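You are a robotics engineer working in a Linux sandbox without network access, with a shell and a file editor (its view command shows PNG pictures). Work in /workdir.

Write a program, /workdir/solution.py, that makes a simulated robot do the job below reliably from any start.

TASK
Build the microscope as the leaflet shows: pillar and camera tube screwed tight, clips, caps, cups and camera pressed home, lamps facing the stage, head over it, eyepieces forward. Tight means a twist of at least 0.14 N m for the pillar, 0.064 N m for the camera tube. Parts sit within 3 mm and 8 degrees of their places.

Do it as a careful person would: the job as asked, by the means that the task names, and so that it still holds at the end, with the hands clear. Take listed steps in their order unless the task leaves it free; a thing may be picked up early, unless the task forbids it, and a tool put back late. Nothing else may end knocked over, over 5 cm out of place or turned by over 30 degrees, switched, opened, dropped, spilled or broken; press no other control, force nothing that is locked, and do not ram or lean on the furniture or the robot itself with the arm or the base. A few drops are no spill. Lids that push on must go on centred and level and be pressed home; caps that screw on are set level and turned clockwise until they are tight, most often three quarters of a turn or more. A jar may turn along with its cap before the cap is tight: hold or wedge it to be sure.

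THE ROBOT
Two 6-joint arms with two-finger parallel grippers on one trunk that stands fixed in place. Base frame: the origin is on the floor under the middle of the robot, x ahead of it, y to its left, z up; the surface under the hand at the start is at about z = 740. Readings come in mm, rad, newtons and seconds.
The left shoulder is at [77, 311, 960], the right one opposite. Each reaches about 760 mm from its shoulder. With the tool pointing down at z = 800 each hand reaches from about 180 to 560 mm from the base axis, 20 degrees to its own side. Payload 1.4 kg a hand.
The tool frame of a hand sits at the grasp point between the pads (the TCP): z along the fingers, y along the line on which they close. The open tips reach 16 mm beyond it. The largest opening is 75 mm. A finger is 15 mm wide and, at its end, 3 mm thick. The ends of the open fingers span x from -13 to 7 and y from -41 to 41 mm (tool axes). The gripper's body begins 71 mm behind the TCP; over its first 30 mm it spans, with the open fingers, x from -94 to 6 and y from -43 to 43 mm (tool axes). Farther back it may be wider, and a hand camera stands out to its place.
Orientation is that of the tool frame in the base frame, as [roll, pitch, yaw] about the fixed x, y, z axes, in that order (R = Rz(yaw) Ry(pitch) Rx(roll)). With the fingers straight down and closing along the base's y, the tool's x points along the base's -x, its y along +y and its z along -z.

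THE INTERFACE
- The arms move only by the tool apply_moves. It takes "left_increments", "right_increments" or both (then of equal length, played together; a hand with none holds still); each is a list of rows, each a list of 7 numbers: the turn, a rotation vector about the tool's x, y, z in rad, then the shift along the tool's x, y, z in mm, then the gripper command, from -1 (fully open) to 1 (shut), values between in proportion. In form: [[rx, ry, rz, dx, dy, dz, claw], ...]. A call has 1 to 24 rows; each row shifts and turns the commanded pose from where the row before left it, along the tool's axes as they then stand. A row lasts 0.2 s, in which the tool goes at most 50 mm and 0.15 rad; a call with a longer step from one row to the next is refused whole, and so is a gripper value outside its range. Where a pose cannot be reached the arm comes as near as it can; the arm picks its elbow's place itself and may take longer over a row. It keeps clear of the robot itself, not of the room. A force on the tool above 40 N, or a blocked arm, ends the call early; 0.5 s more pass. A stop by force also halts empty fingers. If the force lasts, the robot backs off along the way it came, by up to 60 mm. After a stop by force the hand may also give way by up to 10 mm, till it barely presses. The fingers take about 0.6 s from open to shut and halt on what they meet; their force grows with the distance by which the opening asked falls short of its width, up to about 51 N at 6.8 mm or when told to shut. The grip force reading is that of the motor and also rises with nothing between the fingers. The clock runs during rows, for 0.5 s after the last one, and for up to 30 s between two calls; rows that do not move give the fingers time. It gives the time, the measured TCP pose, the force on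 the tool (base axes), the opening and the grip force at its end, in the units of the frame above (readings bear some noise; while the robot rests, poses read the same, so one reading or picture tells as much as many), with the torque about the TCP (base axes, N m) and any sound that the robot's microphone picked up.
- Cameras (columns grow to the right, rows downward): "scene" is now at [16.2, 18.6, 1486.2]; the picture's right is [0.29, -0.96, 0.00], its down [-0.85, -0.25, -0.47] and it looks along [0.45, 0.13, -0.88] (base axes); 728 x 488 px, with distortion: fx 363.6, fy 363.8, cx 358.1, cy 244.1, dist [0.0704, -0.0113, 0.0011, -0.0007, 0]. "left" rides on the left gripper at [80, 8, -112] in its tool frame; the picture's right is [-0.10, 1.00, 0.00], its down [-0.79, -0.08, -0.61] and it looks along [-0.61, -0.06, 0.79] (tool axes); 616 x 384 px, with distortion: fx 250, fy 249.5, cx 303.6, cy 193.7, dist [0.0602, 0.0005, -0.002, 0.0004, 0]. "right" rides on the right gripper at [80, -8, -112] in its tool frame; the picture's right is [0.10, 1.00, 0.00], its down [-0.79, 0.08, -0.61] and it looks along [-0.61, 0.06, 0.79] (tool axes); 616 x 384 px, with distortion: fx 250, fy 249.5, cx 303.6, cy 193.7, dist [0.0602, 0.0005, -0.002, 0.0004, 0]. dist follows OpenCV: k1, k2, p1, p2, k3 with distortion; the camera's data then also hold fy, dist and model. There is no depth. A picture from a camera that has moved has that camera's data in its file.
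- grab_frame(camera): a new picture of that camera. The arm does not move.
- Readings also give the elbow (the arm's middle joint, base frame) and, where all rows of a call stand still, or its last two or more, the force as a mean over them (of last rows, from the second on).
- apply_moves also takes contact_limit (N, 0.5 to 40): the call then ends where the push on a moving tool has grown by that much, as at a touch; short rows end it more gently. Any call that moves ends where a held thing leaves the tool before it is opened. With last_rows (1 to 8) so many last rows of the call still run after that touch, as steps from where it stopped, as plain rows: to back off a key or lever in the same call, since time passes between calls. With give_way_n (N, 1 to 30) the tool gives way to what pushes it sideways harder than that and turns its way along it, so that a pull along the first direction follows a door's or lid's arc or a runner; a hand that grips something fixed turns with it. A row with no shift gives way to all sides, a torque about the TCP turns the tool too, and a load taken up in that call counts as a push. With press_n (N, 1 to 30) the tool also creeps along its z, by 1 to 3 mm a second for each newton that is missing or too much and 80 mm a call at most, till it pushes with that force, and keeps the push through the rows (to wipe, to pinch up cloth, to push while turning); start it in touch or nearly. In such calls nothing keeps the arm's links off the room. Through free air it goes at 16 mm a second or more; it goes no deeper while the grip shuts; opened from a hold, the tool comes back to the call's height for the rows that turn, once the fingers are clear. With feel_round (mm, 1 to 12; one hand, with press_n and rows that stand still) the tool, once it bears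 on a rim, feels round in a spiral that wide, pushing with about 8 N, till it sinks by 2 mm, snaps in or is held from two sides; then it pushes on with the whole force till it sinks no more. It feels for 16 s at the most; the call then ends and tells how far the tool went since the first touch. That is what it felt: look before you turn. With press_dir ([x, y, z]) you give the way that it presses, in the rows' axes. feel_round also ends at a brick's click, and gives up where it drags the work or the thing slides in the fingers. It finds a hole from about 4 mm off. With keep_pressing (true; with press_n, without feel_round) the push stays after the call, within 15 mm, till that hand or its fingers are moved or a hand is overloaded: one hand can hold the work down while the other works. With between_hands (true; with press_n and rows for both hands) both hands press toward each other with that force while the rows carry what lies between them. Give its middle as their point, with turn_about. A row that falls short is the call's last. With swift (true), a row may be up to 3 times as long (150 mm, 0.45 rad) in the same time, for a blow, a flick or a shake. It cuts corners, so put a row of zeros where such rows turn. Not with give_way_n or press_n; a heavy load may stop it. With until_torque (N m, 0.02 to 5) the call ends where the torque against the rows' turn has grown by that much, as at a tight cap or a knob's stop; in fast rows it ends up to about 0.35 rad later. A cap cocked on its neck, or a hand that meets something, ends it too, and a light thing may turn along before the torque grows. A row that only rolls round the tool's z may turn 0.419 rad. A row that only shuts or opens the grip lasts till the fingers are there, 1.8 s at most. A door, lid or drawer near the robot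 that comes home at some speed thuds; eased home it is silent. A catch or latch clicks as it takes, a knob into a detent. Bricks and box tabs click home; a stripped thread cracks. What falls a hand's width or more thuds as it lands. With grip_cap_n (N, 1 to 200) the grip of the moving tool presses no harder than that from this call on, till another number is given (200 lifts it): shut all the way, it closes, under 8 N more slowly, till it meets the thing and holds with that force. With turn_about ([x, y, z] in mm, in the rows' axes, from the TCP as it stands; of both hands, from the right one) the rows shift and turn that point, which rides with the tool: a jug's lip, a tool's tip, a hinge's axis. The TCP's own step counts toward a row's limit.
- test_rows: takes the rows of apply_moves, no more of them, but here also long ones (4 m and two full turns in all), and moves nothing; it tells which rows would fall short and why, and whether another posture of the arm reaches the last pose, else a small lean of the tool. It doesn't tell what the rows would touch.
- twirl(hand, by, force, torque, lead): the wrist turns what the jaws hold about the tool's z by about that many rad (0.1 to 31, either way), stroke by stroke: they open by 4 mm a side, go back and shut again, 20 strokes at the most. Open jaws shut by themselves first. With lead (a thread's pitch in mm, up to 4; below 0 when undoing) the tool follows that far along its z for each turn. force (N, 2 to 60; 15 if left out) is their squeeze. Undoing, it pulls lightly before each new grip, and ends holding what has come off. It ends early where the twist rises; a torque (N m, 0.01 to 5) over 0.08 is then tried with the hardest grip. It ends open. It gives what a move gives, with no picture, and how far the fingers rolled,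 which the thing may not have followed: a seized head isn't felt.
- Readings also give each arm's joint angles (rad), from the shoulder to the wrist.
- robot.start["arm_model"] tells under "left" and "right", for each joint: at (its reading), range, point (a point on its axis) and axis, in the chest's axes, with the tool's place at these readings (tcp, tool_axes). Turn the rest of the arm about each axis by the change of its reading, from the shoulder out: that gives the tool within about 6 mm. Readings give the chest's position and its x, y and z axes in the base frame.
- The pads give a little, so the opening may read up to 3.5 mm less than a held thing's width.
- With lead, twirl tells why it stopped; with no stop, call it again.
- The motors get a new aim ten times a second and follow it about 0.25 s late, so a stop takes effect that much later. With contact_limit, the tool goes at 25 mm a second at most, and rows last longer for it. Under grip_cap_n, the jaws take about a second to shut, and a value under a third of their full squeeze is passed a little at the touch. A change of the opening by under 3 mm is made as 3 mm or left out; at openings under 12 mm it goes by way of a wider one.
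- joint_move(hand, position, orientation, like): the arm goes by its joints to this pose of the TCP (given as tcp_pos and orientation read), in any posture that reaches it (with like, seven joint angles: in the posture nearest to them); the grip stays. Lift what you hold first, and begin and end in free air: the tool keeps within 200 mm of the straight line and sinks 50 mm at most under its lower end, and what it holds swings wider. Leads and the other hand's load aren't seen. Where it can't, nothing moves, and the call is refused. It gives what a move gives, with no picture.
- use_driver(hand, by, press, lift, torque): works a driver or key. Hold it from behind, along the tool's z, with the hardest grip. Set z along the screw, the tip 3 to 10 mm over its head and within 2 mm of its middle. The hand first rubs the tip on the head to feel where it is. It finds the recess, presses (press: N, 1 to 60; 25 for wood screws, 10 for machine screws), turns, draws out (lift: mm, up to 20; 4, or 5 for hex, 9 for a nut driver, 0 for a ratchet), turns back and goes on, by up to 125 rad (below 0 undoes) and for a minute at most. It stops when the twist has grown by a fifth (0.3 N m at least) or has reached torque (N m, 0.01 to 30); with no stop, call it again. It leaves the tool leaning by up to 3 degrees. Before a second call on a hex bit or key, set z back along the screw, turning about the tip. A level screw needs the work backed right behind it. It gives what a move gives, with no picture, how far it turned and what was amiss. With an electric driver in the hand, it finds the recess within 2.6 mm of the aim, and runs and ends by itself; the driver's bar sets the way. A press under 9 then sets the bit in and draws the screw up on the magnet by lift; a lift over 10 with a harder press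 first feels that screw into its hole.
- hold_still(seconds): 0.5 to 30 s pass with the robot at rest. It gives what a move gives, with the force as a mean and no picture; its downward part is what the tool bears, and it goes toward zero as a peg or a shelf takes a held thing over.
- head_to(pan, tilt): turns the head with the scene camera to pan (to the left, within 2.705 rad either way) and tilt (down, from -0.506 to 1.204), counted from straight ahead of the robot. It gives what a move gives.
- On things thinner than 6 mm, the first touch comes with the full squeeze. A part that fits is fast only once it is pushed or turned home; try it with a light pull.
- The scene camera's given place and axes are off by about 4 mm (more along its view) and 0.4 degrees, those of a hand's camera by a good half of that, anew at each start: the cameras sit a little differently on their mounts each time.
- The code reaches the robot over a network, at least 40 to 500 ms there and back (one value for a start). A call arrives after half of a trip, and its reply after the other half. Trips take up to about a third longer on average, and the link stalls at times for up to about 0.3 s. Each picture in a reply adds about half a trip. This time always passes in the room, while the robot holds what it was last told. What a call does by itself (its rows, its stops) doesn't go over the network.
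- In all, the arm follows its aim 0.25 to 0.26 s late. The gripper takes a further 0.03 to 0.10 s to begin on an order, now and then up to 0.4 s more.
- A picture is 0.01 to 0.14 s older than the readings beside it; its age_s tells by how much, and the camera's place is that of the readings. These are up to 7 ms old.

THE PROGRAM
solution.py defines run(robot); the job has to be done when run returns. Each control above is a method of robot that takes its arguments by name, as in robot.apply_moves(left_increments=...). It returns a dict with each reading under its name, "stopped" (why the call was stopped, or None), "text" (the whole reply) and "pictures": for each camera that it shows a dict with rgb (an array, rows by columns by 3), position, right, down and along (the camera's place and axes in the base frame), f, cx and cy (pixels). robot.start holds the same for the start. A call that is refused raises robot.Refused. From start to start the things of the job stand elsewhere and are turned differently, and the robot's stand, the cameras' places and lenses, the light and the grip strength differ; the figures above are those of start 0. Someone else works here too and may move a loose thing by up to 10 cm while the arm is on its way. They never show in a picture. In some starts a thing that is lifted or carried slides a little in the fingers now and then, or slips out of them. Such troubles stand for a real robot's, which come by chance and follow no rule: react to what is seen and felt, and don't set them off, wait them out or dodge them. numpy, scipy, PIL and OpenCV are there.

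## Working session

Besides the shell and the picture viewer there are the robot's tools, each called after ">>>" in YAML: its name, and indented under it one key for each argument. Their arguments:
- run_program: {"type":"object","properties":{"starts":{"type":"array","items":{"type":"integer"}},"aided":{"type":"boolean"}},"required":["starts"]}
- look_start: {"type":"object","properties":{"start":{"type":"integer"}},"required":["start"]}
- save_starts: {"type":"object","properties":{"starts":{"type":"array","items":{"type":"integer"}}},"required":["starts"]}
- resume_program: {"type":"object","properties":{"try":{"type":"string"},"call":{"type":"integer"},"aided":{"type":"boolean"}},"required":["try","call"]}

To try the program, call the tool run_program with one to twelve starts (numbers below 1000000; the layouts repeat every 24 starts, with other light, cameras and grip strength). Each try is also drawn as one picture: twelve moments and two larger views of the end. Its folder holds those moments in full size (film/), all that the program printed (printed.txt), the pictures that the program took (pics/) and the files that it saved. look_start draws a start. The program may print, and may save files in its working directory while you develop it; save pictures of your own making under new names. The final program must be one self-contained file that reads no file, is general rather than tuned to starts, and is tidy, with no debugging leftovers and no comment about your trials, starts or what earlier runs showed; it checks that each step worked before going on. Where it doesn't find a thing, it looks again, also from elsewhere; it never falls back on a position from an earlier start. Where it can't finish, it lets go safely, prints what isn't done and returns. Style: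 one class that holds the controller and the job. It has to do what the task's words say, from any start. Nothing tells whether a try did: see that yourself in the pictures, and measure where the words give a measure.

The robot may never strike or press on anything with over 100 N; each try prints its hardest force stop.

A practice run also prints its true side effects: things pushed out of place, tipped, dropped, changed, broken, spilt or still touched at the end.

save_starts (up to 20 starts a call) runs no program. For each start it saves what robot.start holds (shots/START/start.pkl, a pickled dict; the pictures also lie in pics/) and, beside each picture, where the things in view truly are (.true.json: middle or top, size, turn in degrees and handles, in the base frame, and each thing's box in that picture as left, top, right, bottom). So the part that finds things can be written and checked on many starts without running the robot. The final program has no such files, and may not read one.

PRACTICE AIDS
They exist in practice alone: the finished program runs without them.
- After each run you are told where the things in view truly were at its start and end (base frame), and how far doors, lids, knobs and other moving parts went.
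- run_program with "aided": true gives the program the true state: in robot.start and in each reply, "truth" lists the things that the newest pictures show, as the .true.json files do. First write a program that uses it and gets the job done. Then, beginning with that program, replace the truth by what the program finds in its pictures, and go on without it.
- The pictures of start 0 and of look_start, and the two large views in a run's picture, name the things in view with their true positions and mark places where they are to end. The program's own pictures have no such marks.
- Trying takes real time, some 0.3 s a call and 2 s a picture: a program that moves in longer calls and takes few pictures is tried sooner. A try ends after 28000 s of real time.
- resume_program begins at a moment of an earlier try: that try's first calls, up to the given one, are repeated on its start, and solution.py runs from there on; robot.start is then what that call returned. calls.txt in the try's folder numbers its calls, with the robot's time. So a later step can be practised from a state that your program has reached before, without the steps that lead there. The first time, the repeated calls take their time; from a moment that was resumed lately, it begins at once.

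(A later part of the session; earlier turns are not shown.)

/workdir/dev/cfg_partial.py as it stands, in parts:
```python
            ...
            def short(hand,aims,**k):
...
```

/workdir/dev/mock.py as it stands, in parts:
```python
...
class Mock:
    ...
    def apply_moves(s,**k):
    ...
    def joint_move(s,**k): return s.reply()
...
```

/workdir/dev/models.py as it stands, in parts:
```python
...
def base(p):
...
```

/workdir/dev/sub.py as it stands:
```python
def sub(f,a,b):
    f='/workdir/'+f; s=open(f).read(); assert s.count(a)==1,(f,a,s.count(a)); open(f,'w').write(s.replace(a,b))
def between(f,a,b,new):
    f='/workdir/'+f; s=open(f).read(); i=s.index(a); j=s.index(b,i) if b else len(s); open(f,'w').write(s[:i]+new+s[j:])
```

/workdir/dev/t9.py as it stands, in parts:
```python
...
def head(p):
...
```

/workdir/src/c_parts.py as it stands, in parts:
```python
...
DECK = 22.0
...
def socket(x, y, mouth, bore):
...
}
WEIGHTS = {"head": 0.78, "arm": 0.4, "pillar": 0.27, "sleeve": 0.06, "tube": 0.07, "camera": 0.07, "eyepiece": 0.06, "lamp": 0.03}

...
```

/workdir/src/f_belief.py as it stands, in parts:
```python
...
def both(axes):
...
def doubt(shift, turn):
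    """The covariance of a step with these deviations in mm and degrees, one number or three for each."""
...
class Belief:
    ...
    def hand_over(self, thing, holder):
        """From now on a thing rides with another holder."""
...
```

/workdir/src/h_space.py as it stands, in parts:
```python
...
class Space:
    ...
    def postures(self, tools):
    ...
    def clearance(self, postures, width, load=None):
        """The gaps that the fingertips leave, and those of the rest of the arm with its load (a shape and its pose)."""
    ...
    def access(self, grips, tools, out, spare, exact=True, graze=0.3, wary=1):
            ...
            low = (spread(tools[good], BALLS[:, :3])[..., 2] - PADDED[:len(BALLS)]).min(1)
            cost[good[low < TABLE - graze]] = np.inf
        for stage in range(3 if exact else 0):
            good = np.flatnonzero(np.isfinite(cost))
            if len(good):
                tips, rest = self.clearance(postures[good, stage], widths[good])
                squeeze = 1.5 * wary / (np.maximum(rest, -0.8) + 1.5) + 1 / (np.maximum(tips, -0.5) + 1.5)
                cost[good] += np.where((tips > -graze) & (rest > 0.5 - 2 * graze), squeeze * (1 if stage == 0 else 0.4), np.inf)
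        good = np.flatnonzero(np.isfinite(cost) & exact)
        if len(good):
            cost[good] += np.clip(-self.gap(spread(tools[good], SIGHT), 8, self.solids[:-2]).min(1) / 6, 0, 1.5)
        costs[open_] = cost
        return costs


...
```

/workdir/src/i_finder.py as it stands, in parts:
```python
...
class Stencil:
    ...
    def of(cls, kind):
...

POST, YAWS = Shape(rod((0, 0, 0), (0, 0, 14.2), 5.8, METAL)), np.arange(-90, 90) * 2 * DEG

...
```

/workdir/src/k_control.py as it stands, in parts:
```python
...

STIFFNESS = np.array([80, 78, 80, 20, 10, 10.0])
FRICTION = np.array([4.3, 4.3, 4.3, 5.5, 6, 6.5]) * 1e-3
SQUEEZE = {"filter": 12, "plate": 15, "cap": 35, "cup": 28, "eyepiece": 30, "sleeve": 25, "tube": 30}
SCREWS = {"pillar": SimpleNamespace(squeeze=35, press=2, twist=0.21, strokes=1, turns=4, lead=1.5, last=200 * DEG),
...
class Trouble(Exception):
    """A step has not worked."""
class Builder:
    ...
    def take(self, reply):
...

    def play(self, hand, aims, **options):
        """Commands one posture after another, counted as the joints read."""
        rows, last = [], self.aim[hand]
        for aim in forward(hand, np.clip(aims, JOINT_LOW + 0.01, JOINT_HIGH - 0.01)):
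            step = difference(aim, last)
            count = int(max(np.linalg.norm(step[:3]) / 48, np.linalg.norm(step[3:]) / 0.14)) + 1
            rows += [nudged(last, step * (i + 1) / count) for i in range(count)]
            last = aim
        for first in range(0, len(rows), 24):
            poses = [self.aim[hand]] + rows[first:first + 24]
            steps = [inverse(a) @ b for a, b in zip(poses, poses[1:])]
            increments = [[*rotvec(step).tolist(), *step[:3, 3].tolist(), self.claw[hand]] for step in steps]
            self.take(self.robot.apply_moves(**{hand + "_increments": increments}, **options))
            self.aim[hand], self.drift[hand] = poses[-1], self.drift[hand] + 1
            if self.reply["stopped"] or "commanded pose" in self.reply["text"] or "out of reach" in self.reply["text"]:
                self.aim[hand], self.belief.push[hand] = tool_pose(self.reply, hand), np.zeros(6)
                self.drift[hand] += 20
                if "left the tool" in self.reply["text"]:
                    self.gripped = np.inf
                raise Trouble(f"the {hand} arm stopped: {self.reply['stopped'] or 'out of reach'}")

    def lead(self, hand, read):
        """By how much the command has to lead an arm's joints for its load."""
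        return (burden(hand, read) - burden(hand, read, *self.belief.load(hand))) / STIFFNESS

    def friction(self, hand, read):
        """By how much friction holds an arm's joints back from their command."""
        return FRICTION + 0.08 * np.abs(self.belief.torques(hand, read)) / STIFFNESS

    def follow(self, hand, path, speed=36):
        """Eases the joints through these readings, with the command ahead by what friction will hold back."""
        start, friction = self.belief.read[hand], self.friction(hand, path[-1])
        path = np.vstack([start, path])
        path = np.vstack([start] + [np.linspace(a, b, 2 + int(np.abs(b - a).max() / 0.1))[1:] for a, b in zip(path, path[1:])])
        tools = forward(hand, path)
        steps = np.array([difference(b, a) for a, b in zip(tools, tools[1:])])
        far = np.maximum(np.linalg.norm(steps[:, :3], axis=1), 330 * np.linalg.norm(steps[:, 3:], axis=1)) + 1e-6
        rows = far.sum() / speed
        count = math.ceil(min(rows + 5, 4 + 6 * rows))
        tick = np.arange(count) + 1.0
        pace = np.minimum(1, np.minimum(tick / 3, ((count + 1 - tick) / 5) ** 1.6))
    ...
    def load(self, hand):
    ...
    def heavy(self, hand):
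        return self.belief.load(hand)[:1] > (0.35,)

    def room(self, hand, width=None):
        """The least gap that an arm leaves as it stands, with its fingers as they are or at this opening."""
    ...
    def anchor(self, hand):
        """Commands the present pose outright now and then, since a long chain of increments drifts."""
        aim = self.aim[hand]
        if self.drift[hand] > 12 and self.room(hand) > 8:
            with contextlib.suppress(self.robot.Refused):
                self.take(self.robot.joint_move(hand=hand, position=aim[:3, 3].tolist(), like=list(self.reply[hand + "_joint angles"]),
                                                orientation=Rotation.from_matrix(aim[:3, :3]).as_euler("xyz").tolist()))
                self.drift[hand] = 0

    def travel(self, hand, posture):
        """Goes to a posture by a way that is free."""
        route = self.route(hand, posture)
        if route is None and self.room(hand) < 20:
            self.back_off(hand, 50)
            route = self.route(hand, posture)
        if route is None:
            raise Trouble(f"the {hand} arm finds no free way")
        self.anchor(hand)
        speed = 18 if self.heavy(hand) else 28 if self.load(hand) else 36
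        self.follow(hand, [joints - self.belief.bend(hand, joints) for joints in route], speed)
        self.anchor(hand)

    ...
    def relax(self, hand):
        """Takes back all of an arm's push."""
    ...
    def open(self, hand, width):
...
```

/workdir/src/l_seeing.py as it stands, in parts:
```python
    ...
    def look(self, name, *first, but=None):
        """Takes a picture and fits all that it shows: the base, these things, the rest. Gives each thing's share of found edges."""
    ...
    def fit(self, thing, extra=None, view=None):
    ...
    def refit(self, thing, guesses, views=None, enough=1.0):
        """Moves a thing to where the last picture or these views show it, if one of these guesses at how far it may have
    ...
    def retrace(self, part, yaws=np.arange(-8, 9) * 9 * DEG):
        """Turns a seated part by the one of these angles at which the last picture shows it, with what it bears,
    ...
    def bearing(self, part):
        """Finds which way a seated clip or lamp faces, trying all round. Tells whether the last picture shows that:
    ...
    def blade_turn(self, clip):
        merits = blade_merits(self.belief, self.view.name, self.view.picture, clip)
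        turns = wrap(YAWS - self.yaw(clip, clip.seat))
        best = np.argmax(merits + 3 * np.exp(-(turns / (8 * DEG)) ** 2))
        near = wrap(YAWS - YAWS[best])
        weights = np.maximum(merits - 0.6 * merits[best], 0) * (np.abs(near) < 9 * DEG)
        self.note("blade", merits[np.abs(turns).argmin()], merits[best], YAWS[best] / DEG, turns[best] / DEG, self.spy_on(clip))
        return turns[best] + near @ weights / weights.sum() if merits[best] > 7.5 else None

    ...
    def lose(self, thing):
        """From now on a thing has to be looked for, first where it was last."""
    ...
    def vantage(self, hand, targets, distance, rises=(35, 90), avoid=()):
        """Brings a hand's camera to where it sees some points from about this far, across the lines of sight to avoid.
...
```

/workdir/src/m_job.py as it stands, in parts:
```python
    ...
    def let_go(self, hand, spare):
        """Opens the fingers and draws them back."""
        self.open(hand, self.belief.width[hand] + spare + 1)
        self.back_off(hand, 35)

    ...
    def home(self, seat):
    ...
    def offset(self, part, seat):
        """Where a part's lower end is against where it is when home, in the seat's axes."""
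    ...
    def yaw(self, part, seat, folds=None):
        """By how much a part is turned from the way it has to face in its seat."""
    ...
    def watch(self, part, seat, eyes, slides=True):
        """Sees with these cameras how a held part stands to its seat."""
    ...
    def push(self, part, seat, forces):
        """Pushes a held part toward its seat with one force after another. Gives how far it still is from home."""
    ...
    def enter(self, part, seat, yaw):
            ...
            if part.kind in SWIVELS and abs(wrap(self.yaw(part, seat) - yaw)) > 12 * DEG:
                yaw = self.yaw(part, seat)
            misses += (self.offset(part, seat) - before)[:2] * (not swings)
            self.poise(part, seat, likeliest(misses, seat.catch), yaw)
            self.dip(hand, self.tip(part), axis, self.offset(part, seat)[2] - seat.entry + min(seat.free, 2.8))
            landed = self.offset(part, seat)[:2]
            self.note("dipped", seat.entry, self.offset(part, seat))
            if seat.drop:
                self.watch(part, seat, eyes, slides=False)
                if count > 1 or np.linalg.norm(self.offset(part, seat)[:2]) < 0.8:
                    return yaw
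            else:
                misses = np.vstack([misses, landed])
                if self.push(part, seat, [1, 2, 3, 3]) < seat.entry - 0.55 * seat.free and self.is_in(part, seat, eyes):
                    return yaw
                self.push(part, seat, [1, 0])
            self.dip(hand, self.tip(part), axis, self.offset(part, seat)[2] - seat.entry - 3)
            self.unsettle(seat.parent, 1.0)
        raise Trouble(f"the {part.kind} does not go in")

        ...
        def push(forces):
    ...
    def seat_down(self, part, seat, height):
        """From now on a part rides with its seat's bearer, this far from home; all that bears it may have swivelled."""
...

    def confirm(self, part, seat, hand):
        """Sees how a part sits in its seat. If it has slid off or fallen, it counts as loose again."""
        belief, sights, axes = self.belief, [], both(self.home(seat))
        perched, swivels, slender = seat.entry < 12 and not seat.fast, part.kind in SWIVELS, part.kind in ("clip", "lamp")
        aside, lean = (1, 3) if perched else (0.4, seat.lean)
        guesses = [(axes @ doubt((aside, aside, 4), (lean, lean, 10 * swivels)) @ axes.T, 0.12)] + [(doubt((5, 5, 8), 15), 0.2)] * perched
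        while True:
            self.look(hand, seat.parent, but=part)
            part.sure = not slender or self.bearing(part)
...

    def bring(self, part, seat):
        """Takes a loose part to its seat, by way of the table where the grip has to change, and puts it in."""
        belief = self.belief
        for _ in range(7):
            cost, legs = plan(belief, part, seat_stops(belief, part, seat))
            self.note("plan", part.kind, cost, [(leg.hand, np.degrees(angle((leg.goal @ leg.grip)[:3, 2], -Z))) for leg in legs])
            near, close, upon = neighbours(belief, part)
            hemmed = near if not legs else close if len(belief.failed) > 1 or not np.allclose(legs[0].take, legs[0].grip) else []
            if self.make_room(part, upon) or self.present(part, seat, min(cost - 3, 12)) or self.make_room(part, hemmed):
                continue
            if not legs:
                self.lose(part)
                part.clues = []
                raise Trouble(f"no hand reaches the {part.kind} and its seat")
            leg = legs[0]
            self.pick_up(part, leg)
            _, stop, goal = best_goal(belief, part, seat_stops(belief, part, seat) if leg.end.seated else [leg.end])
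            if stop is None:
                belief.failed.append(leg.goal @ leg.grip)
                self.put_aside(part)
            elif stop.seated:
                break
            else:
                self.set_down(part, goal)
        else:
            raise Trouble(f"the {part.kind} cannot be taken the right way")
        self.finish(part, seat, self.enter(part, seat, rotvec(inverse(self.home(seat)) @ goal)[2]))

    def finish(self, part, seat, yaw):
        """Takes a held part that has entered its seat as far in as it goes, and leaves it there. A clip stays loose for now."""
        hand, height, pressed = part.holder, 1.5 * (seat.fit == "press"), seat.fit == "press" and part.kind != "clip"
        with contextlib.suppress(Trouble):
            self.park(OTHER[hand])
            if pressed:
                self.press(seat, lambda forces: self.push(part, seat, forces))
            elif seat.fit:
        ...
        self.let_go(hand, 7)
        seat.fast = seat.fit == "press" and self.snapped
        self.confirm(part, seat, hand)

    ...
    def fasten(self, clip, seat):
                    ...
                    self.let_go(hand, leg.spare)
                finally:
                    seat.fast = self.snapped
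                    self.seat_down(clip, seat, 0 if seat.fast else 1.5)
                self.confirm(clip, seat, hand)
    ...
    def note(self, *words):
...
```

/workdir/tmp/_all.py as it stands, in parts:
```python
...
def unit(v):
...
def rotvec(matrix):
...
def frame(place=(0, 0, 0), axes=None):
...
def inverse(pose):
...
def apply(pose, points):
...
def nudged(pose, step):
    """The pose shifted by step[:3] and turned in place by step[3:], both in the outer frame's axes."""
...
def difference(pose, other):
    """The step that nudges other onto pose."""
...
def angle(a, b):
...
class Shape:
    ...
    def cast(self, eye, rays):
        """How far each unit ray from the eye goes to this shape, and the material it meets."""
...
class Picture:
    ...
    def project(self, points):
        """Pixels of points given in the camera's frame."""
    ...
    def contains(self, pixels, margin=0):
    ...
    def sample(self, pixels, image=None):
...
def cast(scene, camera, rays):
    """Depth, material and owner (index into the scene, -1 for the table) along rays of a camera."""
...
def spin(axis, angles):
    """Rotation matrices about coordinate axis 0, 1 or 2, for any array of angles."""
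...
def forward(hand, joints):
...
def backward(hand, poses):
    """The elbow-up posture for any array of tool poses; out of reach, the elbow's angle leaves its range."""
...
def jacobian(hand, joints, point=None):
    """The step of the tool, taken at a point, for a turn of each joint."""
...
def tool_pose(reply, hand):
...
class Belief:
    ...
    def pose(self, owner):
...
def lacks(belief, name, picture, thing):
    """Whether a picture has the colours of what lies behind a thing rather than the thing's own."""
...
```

```bash
cd /workdir; cp -r src bak/src_0615
cd dev; python - <<'EOF'
from sub import *
sub('src/c_parts.py','{"head": 0.78, "arm": 0.4, "pillar": 0.27, "sleeve": 0.06, "tube": 0.07, "camera": 0.07, "eyepiece": 0.06, "lamp": 0.03}',
 '{"head": 0.61, "arm": 0.34, "pillar": 0.185, "sleeve": 0.07, "tube": 0.07, "camera": 0.07, "eyepiece": 0.05, "lamp": 0.045}')
sub('src/k_control.py','STIFFNESS = np.array([80, 78, 80, 20, 10, 10.0])\n','STIFFNESS = np.array([80, 78, 80, 20, 10, 10.0])\nSAG = 1 / np.array([80, 78, 80, 10, 10, 10])\n')
sub('src/k_control.py','*self.belief.load(hand))) / STIFFNESS','*self.belief.load(hand))) * SAG')
sub('src/k_control.py','[:1] > (0.35,)','[:1] > (0.3,)')
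between('src/k_control.py','    def play(self','    def lead(self','''    def play(self, hand, aims, **options):
        """Commands one posture after another, counted as the joints read."""
        rows, last, aims = [], self.aim[hand], np.clip(aims, JOINT_LOW + 0.01, JOINT_HIGH - 0.01)
        sag = self.heavy(hand) and max(np.linalg.norm(jacobian(hand, aim)[3:] @ self.lead(hand, aim)) for aim in aims)
        if sag > 0.14 and self.heave(hand, forward(hand, aims)):
            return
        for aim in forward(hand, aims):
            step = difference(aim, last)
            count = int(max(np.linalg.norm(step[:3]) / 48, np.linalg.norm(step[3:]) / 0.14)) + 1
            rows += [nudged(last, step * (i + 1) / count) for i in range(count)]
            last = aim
        for first in range(0, len(rows), 24):
            poses = [self.aim[hand]] + rows[first:first + 24]
            steps = [inverse(a) @ b for a, b in zip(poses, poses[1:])]
            increments = [[*rotvec(step).tolist(), *step[:3, 3].tolist(), self.claw[hand]] for step in steps]
            self.drift[hand] += 1
            self.arrive(hand, poses[-1], self.robot.apply_moves(**{hand + "_increments": increments}, **options))

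    def arrive(self, hand, aim, reply):
        """Takes the reply to a move to this commanded pose, and sees that it has not been cut short."""
        self.take(reply)
        self.aim[hand] = aim
        if reply["stopped"] or "commanded pose" in reply["text"] or "out of reach" in reply["text"]:
            self.aim[hand], self.belief.push[hand] = tool_pose(reply, hand), np.zeros(6)
            self.drift[hand] += 20
            if "left the tool" in reply["text"]:
                self.gripped = np.inf
            raise Trouble(f"the {hand} arm stopped: {reply['stopped'] or 'out of reach'}")

    def command(self, hand, aim):
        """Commands a pose near the last one outright, by the joints. Tells whether the robot has taken it."""
        try:
            reply = self.robot.joint_move(hand=hand, position=aim[:3, 3].tolist(), like=list(self.reply[hand + "_joint angles"]),
                                          orientation=Rotation.from_matrix(aim[:3, :3]).as_euler("xyz").tolist())
        except self.robot.Refused:
            return False
        self.drift[hand] = 0
        self.arrive(hand, aim, reply)
        return True

    def heave(self, hand, aims):
        """Runs through commanded poses by short joint moves, for a load that makes the arm sag too far for rows.
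        Tells whether the robot has taken the first of them."""
        first = True
        for i, aim in enumerate(aims, 1):
            step = difference(aim, self.aim[hand])
            if i == len(aims) or max(np.linalg.norm(step[:3]), 250 * np.linalg.norm(step[3:])) > 25:
                if not self.command(hand, aim) and first:
                    return False
                first = False
        return True

''')
between('src/k_control.py','        aim = self.aim[hand]\n        if self.drift','    def travel','''        if self.drift[hand] > 12 and self.room(hand) > 8:
            self.command(hand, self.aim[hand])

''')
sub('src/m_job.py','''        """Opens the fingers and draws them back."""
''','''        """Takes back any pull or push, opens the fingers and draws them back."""
        read = self.belief.read[hand]
        if (np.abs(backward(hand, self.aim[hand]) - read) > 2 * self.friction(hand, read) + 0.01).any():
            self.relax(hand)
''')
sub('src/h_space.py','''        good = np.flatnonzero(np.isfinite(cost) & exact)
        if len(good):
''','''        good = np.flatnonzero(np.isfinite(cost) & exact)
        if len(good):
            caught = self.clearance(postures[good, 0], grips.widths[which[good]])[1]
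            cost[good] += np.where(caught > 0.5 - 2 * graze, 0.3 * np.maximum(2 - caught, 0), np.inf)
''')
sub('src/i_finder.py','''POST, YAWS =''','''def darkness(belief, name, picture, clip, socket):
    """How many times darker than the deck round it a picture shows the socket at this pose, were a clip not there.
    It is 0 where other things hide the socket."""
    scene, camera = belief.scene(), belief.camera(name, picture)[0]
    del scene[belief.things.index(clip)]
    spots = apply(inverse(camera) @ socket, np.vstack([radius * spin(2, YAWS[::6]) @ X for radius in (1, 2.2, 7.5)]))
    pixels = picture.project(spots)
    seen = (cast(scene, camera, unit(spots))[0] > np.linalg.norm(spots, axis=1) - 3) & picture.contains(pixels, 3) & (spots[:, 2] > 20)
    grey = picture.sample(pixels[None]).mean(-1).ravel()
    return np.quantile(grey[60:], 0.15) / (np.quantile(grey[:60], 0.8) + 5) if seen.mean() > 0.95 else 0.0


POST, YAWS =''')
EOF
cat > t81.py <<'EOF'
from show import *
out={0:[],1:[]}
for run in sorted(glob.glob('/workdir/runs/038_start*')):
    T=pickle.load(open(run+'/truth.pkl','rb'))
    for n,things in T.items():
        if n<150 or not things: continue
        name,p,B=seen(run,n)
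        if name=='scene': continue
        tb=[x for x in things if x['name']=='microscope base']; base=B.of('base')[0]
        if not tb or base.lost: continue
        bp=frame([*tb[0]['centre'][:2],740],spin(2,tb[0]['yaw']*DEG))
        for x in (-22,22):
            sock=B.pose(base)@frame([x,10,DECK]); eye=B.camera(name,p)[0][:3,3]; d=np.linalg.norm(eye-sock[:3,3])
            if d>320: continue
            ts=apply(bp,[x,10,DECK]); cl=[c for c in things if c['name']=='stage clip' and np.linalg.norm(c['centre'][:2]-ts[:2])<22 and c['centre'][2]>755]
            occ=any(c['centre'][2]<768 and c['tilt']<8 for c in cl)
            if cl and not occ: continue
            clip=min(B.of('clip'),key=lambda c:np.linalg.norm(B.pose(c)[:3,3]-sock[:3,3]) if np.linalg.norm(B.pose(c)[:3,3]-sock[:3,3])<15 else 1e3+(c.holder is not None))
            v=darkness(B,name,p,clip,sock)
            if v: out[occ].append((round(v,2),round(90-angle(eye-sock[:3,3],Z)/DEG),round(d),run[-3:],n))
for k in (1,0):
    v=np.array([x[:3] for x in out[k]]); print('occupied' if k else 'empty',len(v))
    for lo,hi in((0,20),(20,35),(35,55),(55,91)):
        m=(v[:,1]>=lo)&(v[:,1]<hi)
        if m.any(): print('  rise',lo,m.sum(),np.quantile(v[m,0],[0,0.05,0.25,0.5,0.95,1]).round(2).tolist())
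print(sorted(out[1])[-5:])
EOF
python t81.py
```

```text
occupied 334
  rise 0 36 [0.7, 0.77, 0.9, 1.0, 1.24, 1.39]
  rise 20 66 [0.58, 0.64, 0.78, 0.88, 1.13, 1.36]
  rise 35 142 [0.5, 0.66, 0.78, 0.89, 1.09, 1.3]
  rise 55 90 [0.52, 0.57, 0.7, 0.81, 1.09, 1.39]
empty 331
  rise 0 87 [0.29, 0.69, 1.25, 1.81, 3.17, 3.65]
  rise 20 105 [0.6, 1.64, 2.95, 3.69, 5.05, 5.38]
  rise 35 92 [3.34, 3.58, 4.28, 4.65, 5.6, 5.99]
  rise 55 47 [3.45, 3.53, 3.86, 4.23, 5.24, 5.51]
[(np.float32(1.3), 54, 269, '145', 492), (np.float32(1.34), 9, 183, '136', 261), (np.float32(1.36), 20, 199, '136', 255), (np.float32(1.39), 11, 171, '139', 306), (np.float32(1.39), 57, 271, '145', 547)]
```

```bash
cd /workdir/dev; python - <<'EOF'
from sub import *
between('src/m_job.py','    def confirm(self','    def bring(self','''    def unseat(self, part, seat):
        self.belief.hand_over(part, None)
        seat.part, seat.fast, part.seat, part.turns = None, False, None, 0.0

    def vacant(self, clip, seat):
        """Whether the last picture shows a clip's socket empty."""
        return darkness(self.belief, self.view.name, self.view.picture, clip, self.home(seat)) > 2

    def confirm(self, part, seat, hand):
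        """Sees how a part sits in its seat, from up to three places. If it has slid off or fallen, it counts as loose again."""
        sights, slender = [], part.kind in ("clip", "lamp")
        while True:
            self.look(hand, seat.parent, but=part)
            plain = self.sight_clip(part, seat) if part.kind == "clip" else self.sight_part(part, seat, bool(sights))
            if plain or len(sights) == 2:
                return
            sights.append(self.vantage(hand, apply(self.belief.pose(part), part.shape.middle), 160, (25 + 15 * slender, 70), sights))
            if sights[-1] is None:
                return

    def sight_clip(self, clip, seat):
        """Tells whether the last picture plainly shows how a clip sits in its socket."""
        if self.vacant(clip, seat):
            self.unseat(clip, seat)
            self.lose(clip)
            raise Trouble("the clip is not in its socket")
        clip.sure = self.bearing(clip)
        if clip.sure:
            self.fit(clip)
        if self.offset(clip, seat)[2] < -1.5:
            self.seat_down(clip, seat, 0)
        self.note("confirm clip", self.offset(clip, seat), "yaw", self.yaw(clip, seat) / DEG)
        return clip.sure

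    def sight_part(self, part, seat, again):
        """Tells whether the last picture plainly shows how a part sits in its seat."""
        axes, perched, swivels = both(self.home(seat)), seat.entry < 12 and not seat.fast, part.kind in SWIVELS
        aside, lean = (1, 3) if perched else (0.4, seat.lean)
        guesses = [(axes @ doubt((aside, aside, 4), (lean, lean, 10 * swivels)) @ axes.T, 0.12)] + [(doubt((5, 5, 8), 15), 0.2)] * perched
        part.sure = part.kind != "lamp" or self.bearing(part)
        share = self.fit(part)
        if share is not None and share < 0.55:
            turned_off = swivels and part.kind != "lamp" and self.retrace(part)
            if turned_off or (not seat.fast and (part.sure or again) and self.refit(part, guesses)):
                share = self.fit(part)
        *aside, height = self.offset(part, seat)
        tilt = angle(part.pose[:3, 2], seat.pose[:3, 2])
        self.note("confirm", part.kind, share, self.offset(part, seat), "tilt", tilt / DEG, "yaw", self.yaw(part, seat) / DEG)
        gone = (share or 0) < 0.4 and perched and lacks(self.belief, self.view.name, self.view.picture, part)
        if gone or (perched and (math.hypot(*aside) > 3.5 or tilt > 10 * DEG)):
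            self.unseat(part, seat)
            if gone:
                self.lose(part)
            raise Trouble(f"the {part.kind} does not sit in its place")
        if height < -1.5:
            self.seat_down(part, seat, 0)
        return part.sure and (share or 0) > 0.4

''')
sub('src/l_seeing.py','merits + 3 * np.exp(','merits + (3 + 5 * clip.sure) * np.exp(')
sub('src/m_job.py','''        self.watch(part, seat, eyes, slides=False)
        *aside, height = self.offset(part, seat)
        centred''','''        self.watch(part, seat, eyes, slides=False)
        if part.kind == "clip" and self.vacant(part, seat):
            return False
        *aside, height = self.offset(part, seat)
        centred''')
sub('src/m_job.py','''        seat.fast = seat.fit == "press" and self.snapped
        self.confirm''','''        seat.fast, part.sure = seat.fit == "press" and self.snapped, False
        self.confirm''')
sub('src/m_job.py','''                finally:
                    seat.fast = self.snapped
                    self.seat_down(clip, seat, 0 if seat.fast else 1.5)''','''                finally:
                    seat.fast = self.snapped
                    self.seat_down(clip, seat, 0 if seat.fast else 1.5)''')
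EOF
sed -n 150,247p ../src/f_belief.py
```

```text
        thing.holder = None
        self.pin(thing, pose, 0)
        self.loosen(thing, covariance)

    def loosen(self, thing, covariance, step=np.zeros(6)):
        """Allows that a thing has moved against its holder; counted as a step of its middle in the room's axes."""
        own = lever(-thing.shape.middle) @ both(self.pose(thing)).T
        self.covariance[self.span(thing), self.span(thing)] += own @ covariance @ own.T
        thing.pose = thing.pose @ nudged(np.eye(4), own @ step)

    def in_grip(self, part, shift, turn, roll=0):
        """The covariance of a step of a held part's middle, for deviations at the pinched point in the tool's axes.

        A part that is held by a thin round stem may also roll about it."""
        pose, on_stem = self.pose(part), part.kind in ("clip", "lamp") and np.hypot(*part.pinched[:2]) < 1
        moves = lever(pose[:3, :3] @ (part.shape.middle - part.pinched))
        slides, rolls = moves @ both(self.pose(part.holder)), moves[:, 3:] @ pose[:3, 2] * roll * DEG * on_stem
        return slides @ doubt(shift, turn) @ slides.T + np.outer(rolls, rolls)

    def pin(self, thing, pose, covariance):
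        """Sets a thing's pose against its holder afresh; the covariance is that of a step in its own frame."""
        span, thing.pose = self.span(thing), pose
        self.covariance[span] = self.covariance[:, span] = 0
        self.covariance[span, span] = covariance

    def hand_over(self, thing, holder):
        """From now on a thing rides with another holder."""
        (pose, slopes), (base, base_slopes), span = self.locate(thing), self.locate(holder), self.span(thing)
        change = np.eye(len(self.covariance))
        change[span] = both(pose).T @ (slopes - lever(pose[:3, 3] - base[:3, 3]) @ base_slopes)
        self.covariance = change @ self.covariance @ change.T
        thing.holder, thing.pose = holder, inverse(base) @ pose

    def update(self, slopes, information, gradient, floor):
        """Takes in evidence on the step that slopes stand for, which is never better than floor."""
        shared = self.covariance @ slopes.T
        gain = shared @ np.linalg.inv(np.eye(len(slopes)) + information @ (slopes @ shared + floor))
        change = gain @ gradient
        self.covariance -= gain @ information @ shared.T
        self.covariance = (self.covariance + self.covariance.T) / 2
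        self.errors += change[:FIRST["things"]]
        for thing in self.things:
            thing.pose = thing.pose @ nudged(np.eye(4), change[self.span(thing)])

    def constrain(self, slopes, wanted, deviation):
        """Takes in that the steps which slopes stand for have these values."""
        information = np.diag(1 / np.broadcast_to(deviation, len(slopes)) ** 2)
        self.update(slopes, information, information @ wanted, 0)

    def between(self, thing, other, point):
        """The slopes of a thing's step against another thing or a hand, taken at a point of the room."""
        (a, slopes), (b, other_slopes) = self.locate(thing), self.locate(other)
        return lever(point - a[:3, 3]) @ slopes - lever(point - b[:3, 3]) @ other_slopes

    def scene(self, *hands):
        """The shapes and poses of all things, then of the four fingers, then of the rest of the robot."""
        fingers, rest = [], [(TRUNK, np.eye(4))]
        for hand in hands or SIDE:
            tool, joints = self.pose(hand), apply(self.foot(hand), skeleton(hand, self.posture(hand))[1])
            fingers += [(FINGERS[way], tool @ frame(way * self.width[hand] / 2 * Y)) for way in (1, -1)]
            rest += [(link, frame(a, rot(swing(Z, b - a)))) for link, a, b in zip(LINKS, joints[1:], joints[2:])]
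            rest.append((GRIPPER, tool))
        return [(thing.shape, self.pose(thing)) for thing in self.things] + fingers + rest

    def observe(self, name, picture, thing, least=0.42, extra=None):
        """Fits a thing, or with thing = 0 or 1 a finger of the camera's hand, and learns from it if it fits.

        Gives the share of its edges that were found, or None if it is out of sight. With extra, the thing may have
        moved by a step of that covariance, and nothing is learnt: the share comes with their number and the step."""
        scene, (camera, camera_slopes) = self.scene(), self.camera(name, picture)
        if isinstance(thing, Thing):
            index, (pose, slopes) = self.things.index(thing), self.locate(thing)
        else:
            index, (tool, slopes) = len(self.things) + 2 * list(SIDE).index(name) + thing, self.locate(name)
            pose = scene[index][1]
            slopes = lever(pose[:3, 3] - tool[:3, 3]) @ slopes
        shape = scene[index][0]
        slopes = slopes - lever(pose[:3, 3] - camera[:3, 3]) @ camera_slopes
        sight = apply(pose, shape.middle) - camera[:3, 3]
        blur = 0.2 + 0.12 * np.linalg.norm(sight) / picture.lens[0, 0]
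        floor = doubt(blur, blur / shape.radius / DEG)
        floor[:3, :3] += np.outer(sight, sight) * (blur / shape.radius) ** 2
        to_origin = lever(-pose[:3, :3] @ shape.middle)
        floor = to_origin @ floor @ to_origin.T
        prior = slopes @ self.covariance @ slopes.T + floor + (0 if extra is None else to_origin @ extra @ to_origin.T)
        fit = align(picture, camera, scene, index, prior)
        if fit is None:
            return None
        step, information, gradient, share, count = fit
        if extra is not None:
            return share, count, lever(pose[:3, :3] @ shape.middle) @ step
        if step @ np.linalg.solve(prior, step) > 40:
            return 0.0
        if share > least:
            self.update(slopes, information, gradient, floor)
        return share
```

```bash
cd /workdir
grep -n -A75 '^def align' src/d_picture.py
```

```text
160:def align(picture, camera, scene, index, prior):
161-    """Fits a thing's edges, given the covariance of its pose against the camera.
162-
163-    Gives the step to where it is seen, the information in the picture about that step with its gradient,
164-    and the share and the number of its edges that were found; None if too little of it is in view."""
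165-    shape, start = scene[index]
166-    scene, step, stiff = list(scene), np.zeros(6), np.linalg.inv(prior)
167-    edges = Edges(picture, camera, scene, index)
168-    if edges.count < 14:
169-        return None
170-    slopes = edges.motion(camera, start)[1]
171-    doubt = math.sqrt(np.percentile(((slopes @ prior) * slopes).sum(1), 85))
172-    if doubt > 1.7:
173-        edges.measure(min(round(3 * doubt) + 2, 45))
174-        step = search(edges, slopes, prior)
175-    for spreads in ([(2.5, 1.8, 1.3)] if doubt > 4 else []) + [(1.6, 1.2, 0.9, 0.8)]:
176-        if step.any():
177-            scene[index] = shape, nudged(start, step)
178-            edges = Edges(picture, camera, scene, index)
179-            if edges.count < 14:
180-                return step, np.zeros((6, 6)), np.zeros(6), 0.0, 0.0
181-        edges.measure(round(3 * spreads[0]))
182-        for width in spreads:
183-            moves, slopes = edges.motion(camera, nudged(start, step))
184-            found, weight = edges.match(moves, width)
185-            information = slopes.T @ (slopes * weight[:, None]) / width ** 2
186-            gradient = slopes.T @ (weight * (found - moves)) / width ** 2 + information @ step
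187-            step = np.linalg.solve(stiff + information, gradient)
188-    return step, information, gradient, weight.sum() / edges.weight.sum(), weight.sum()
189-
190-
```

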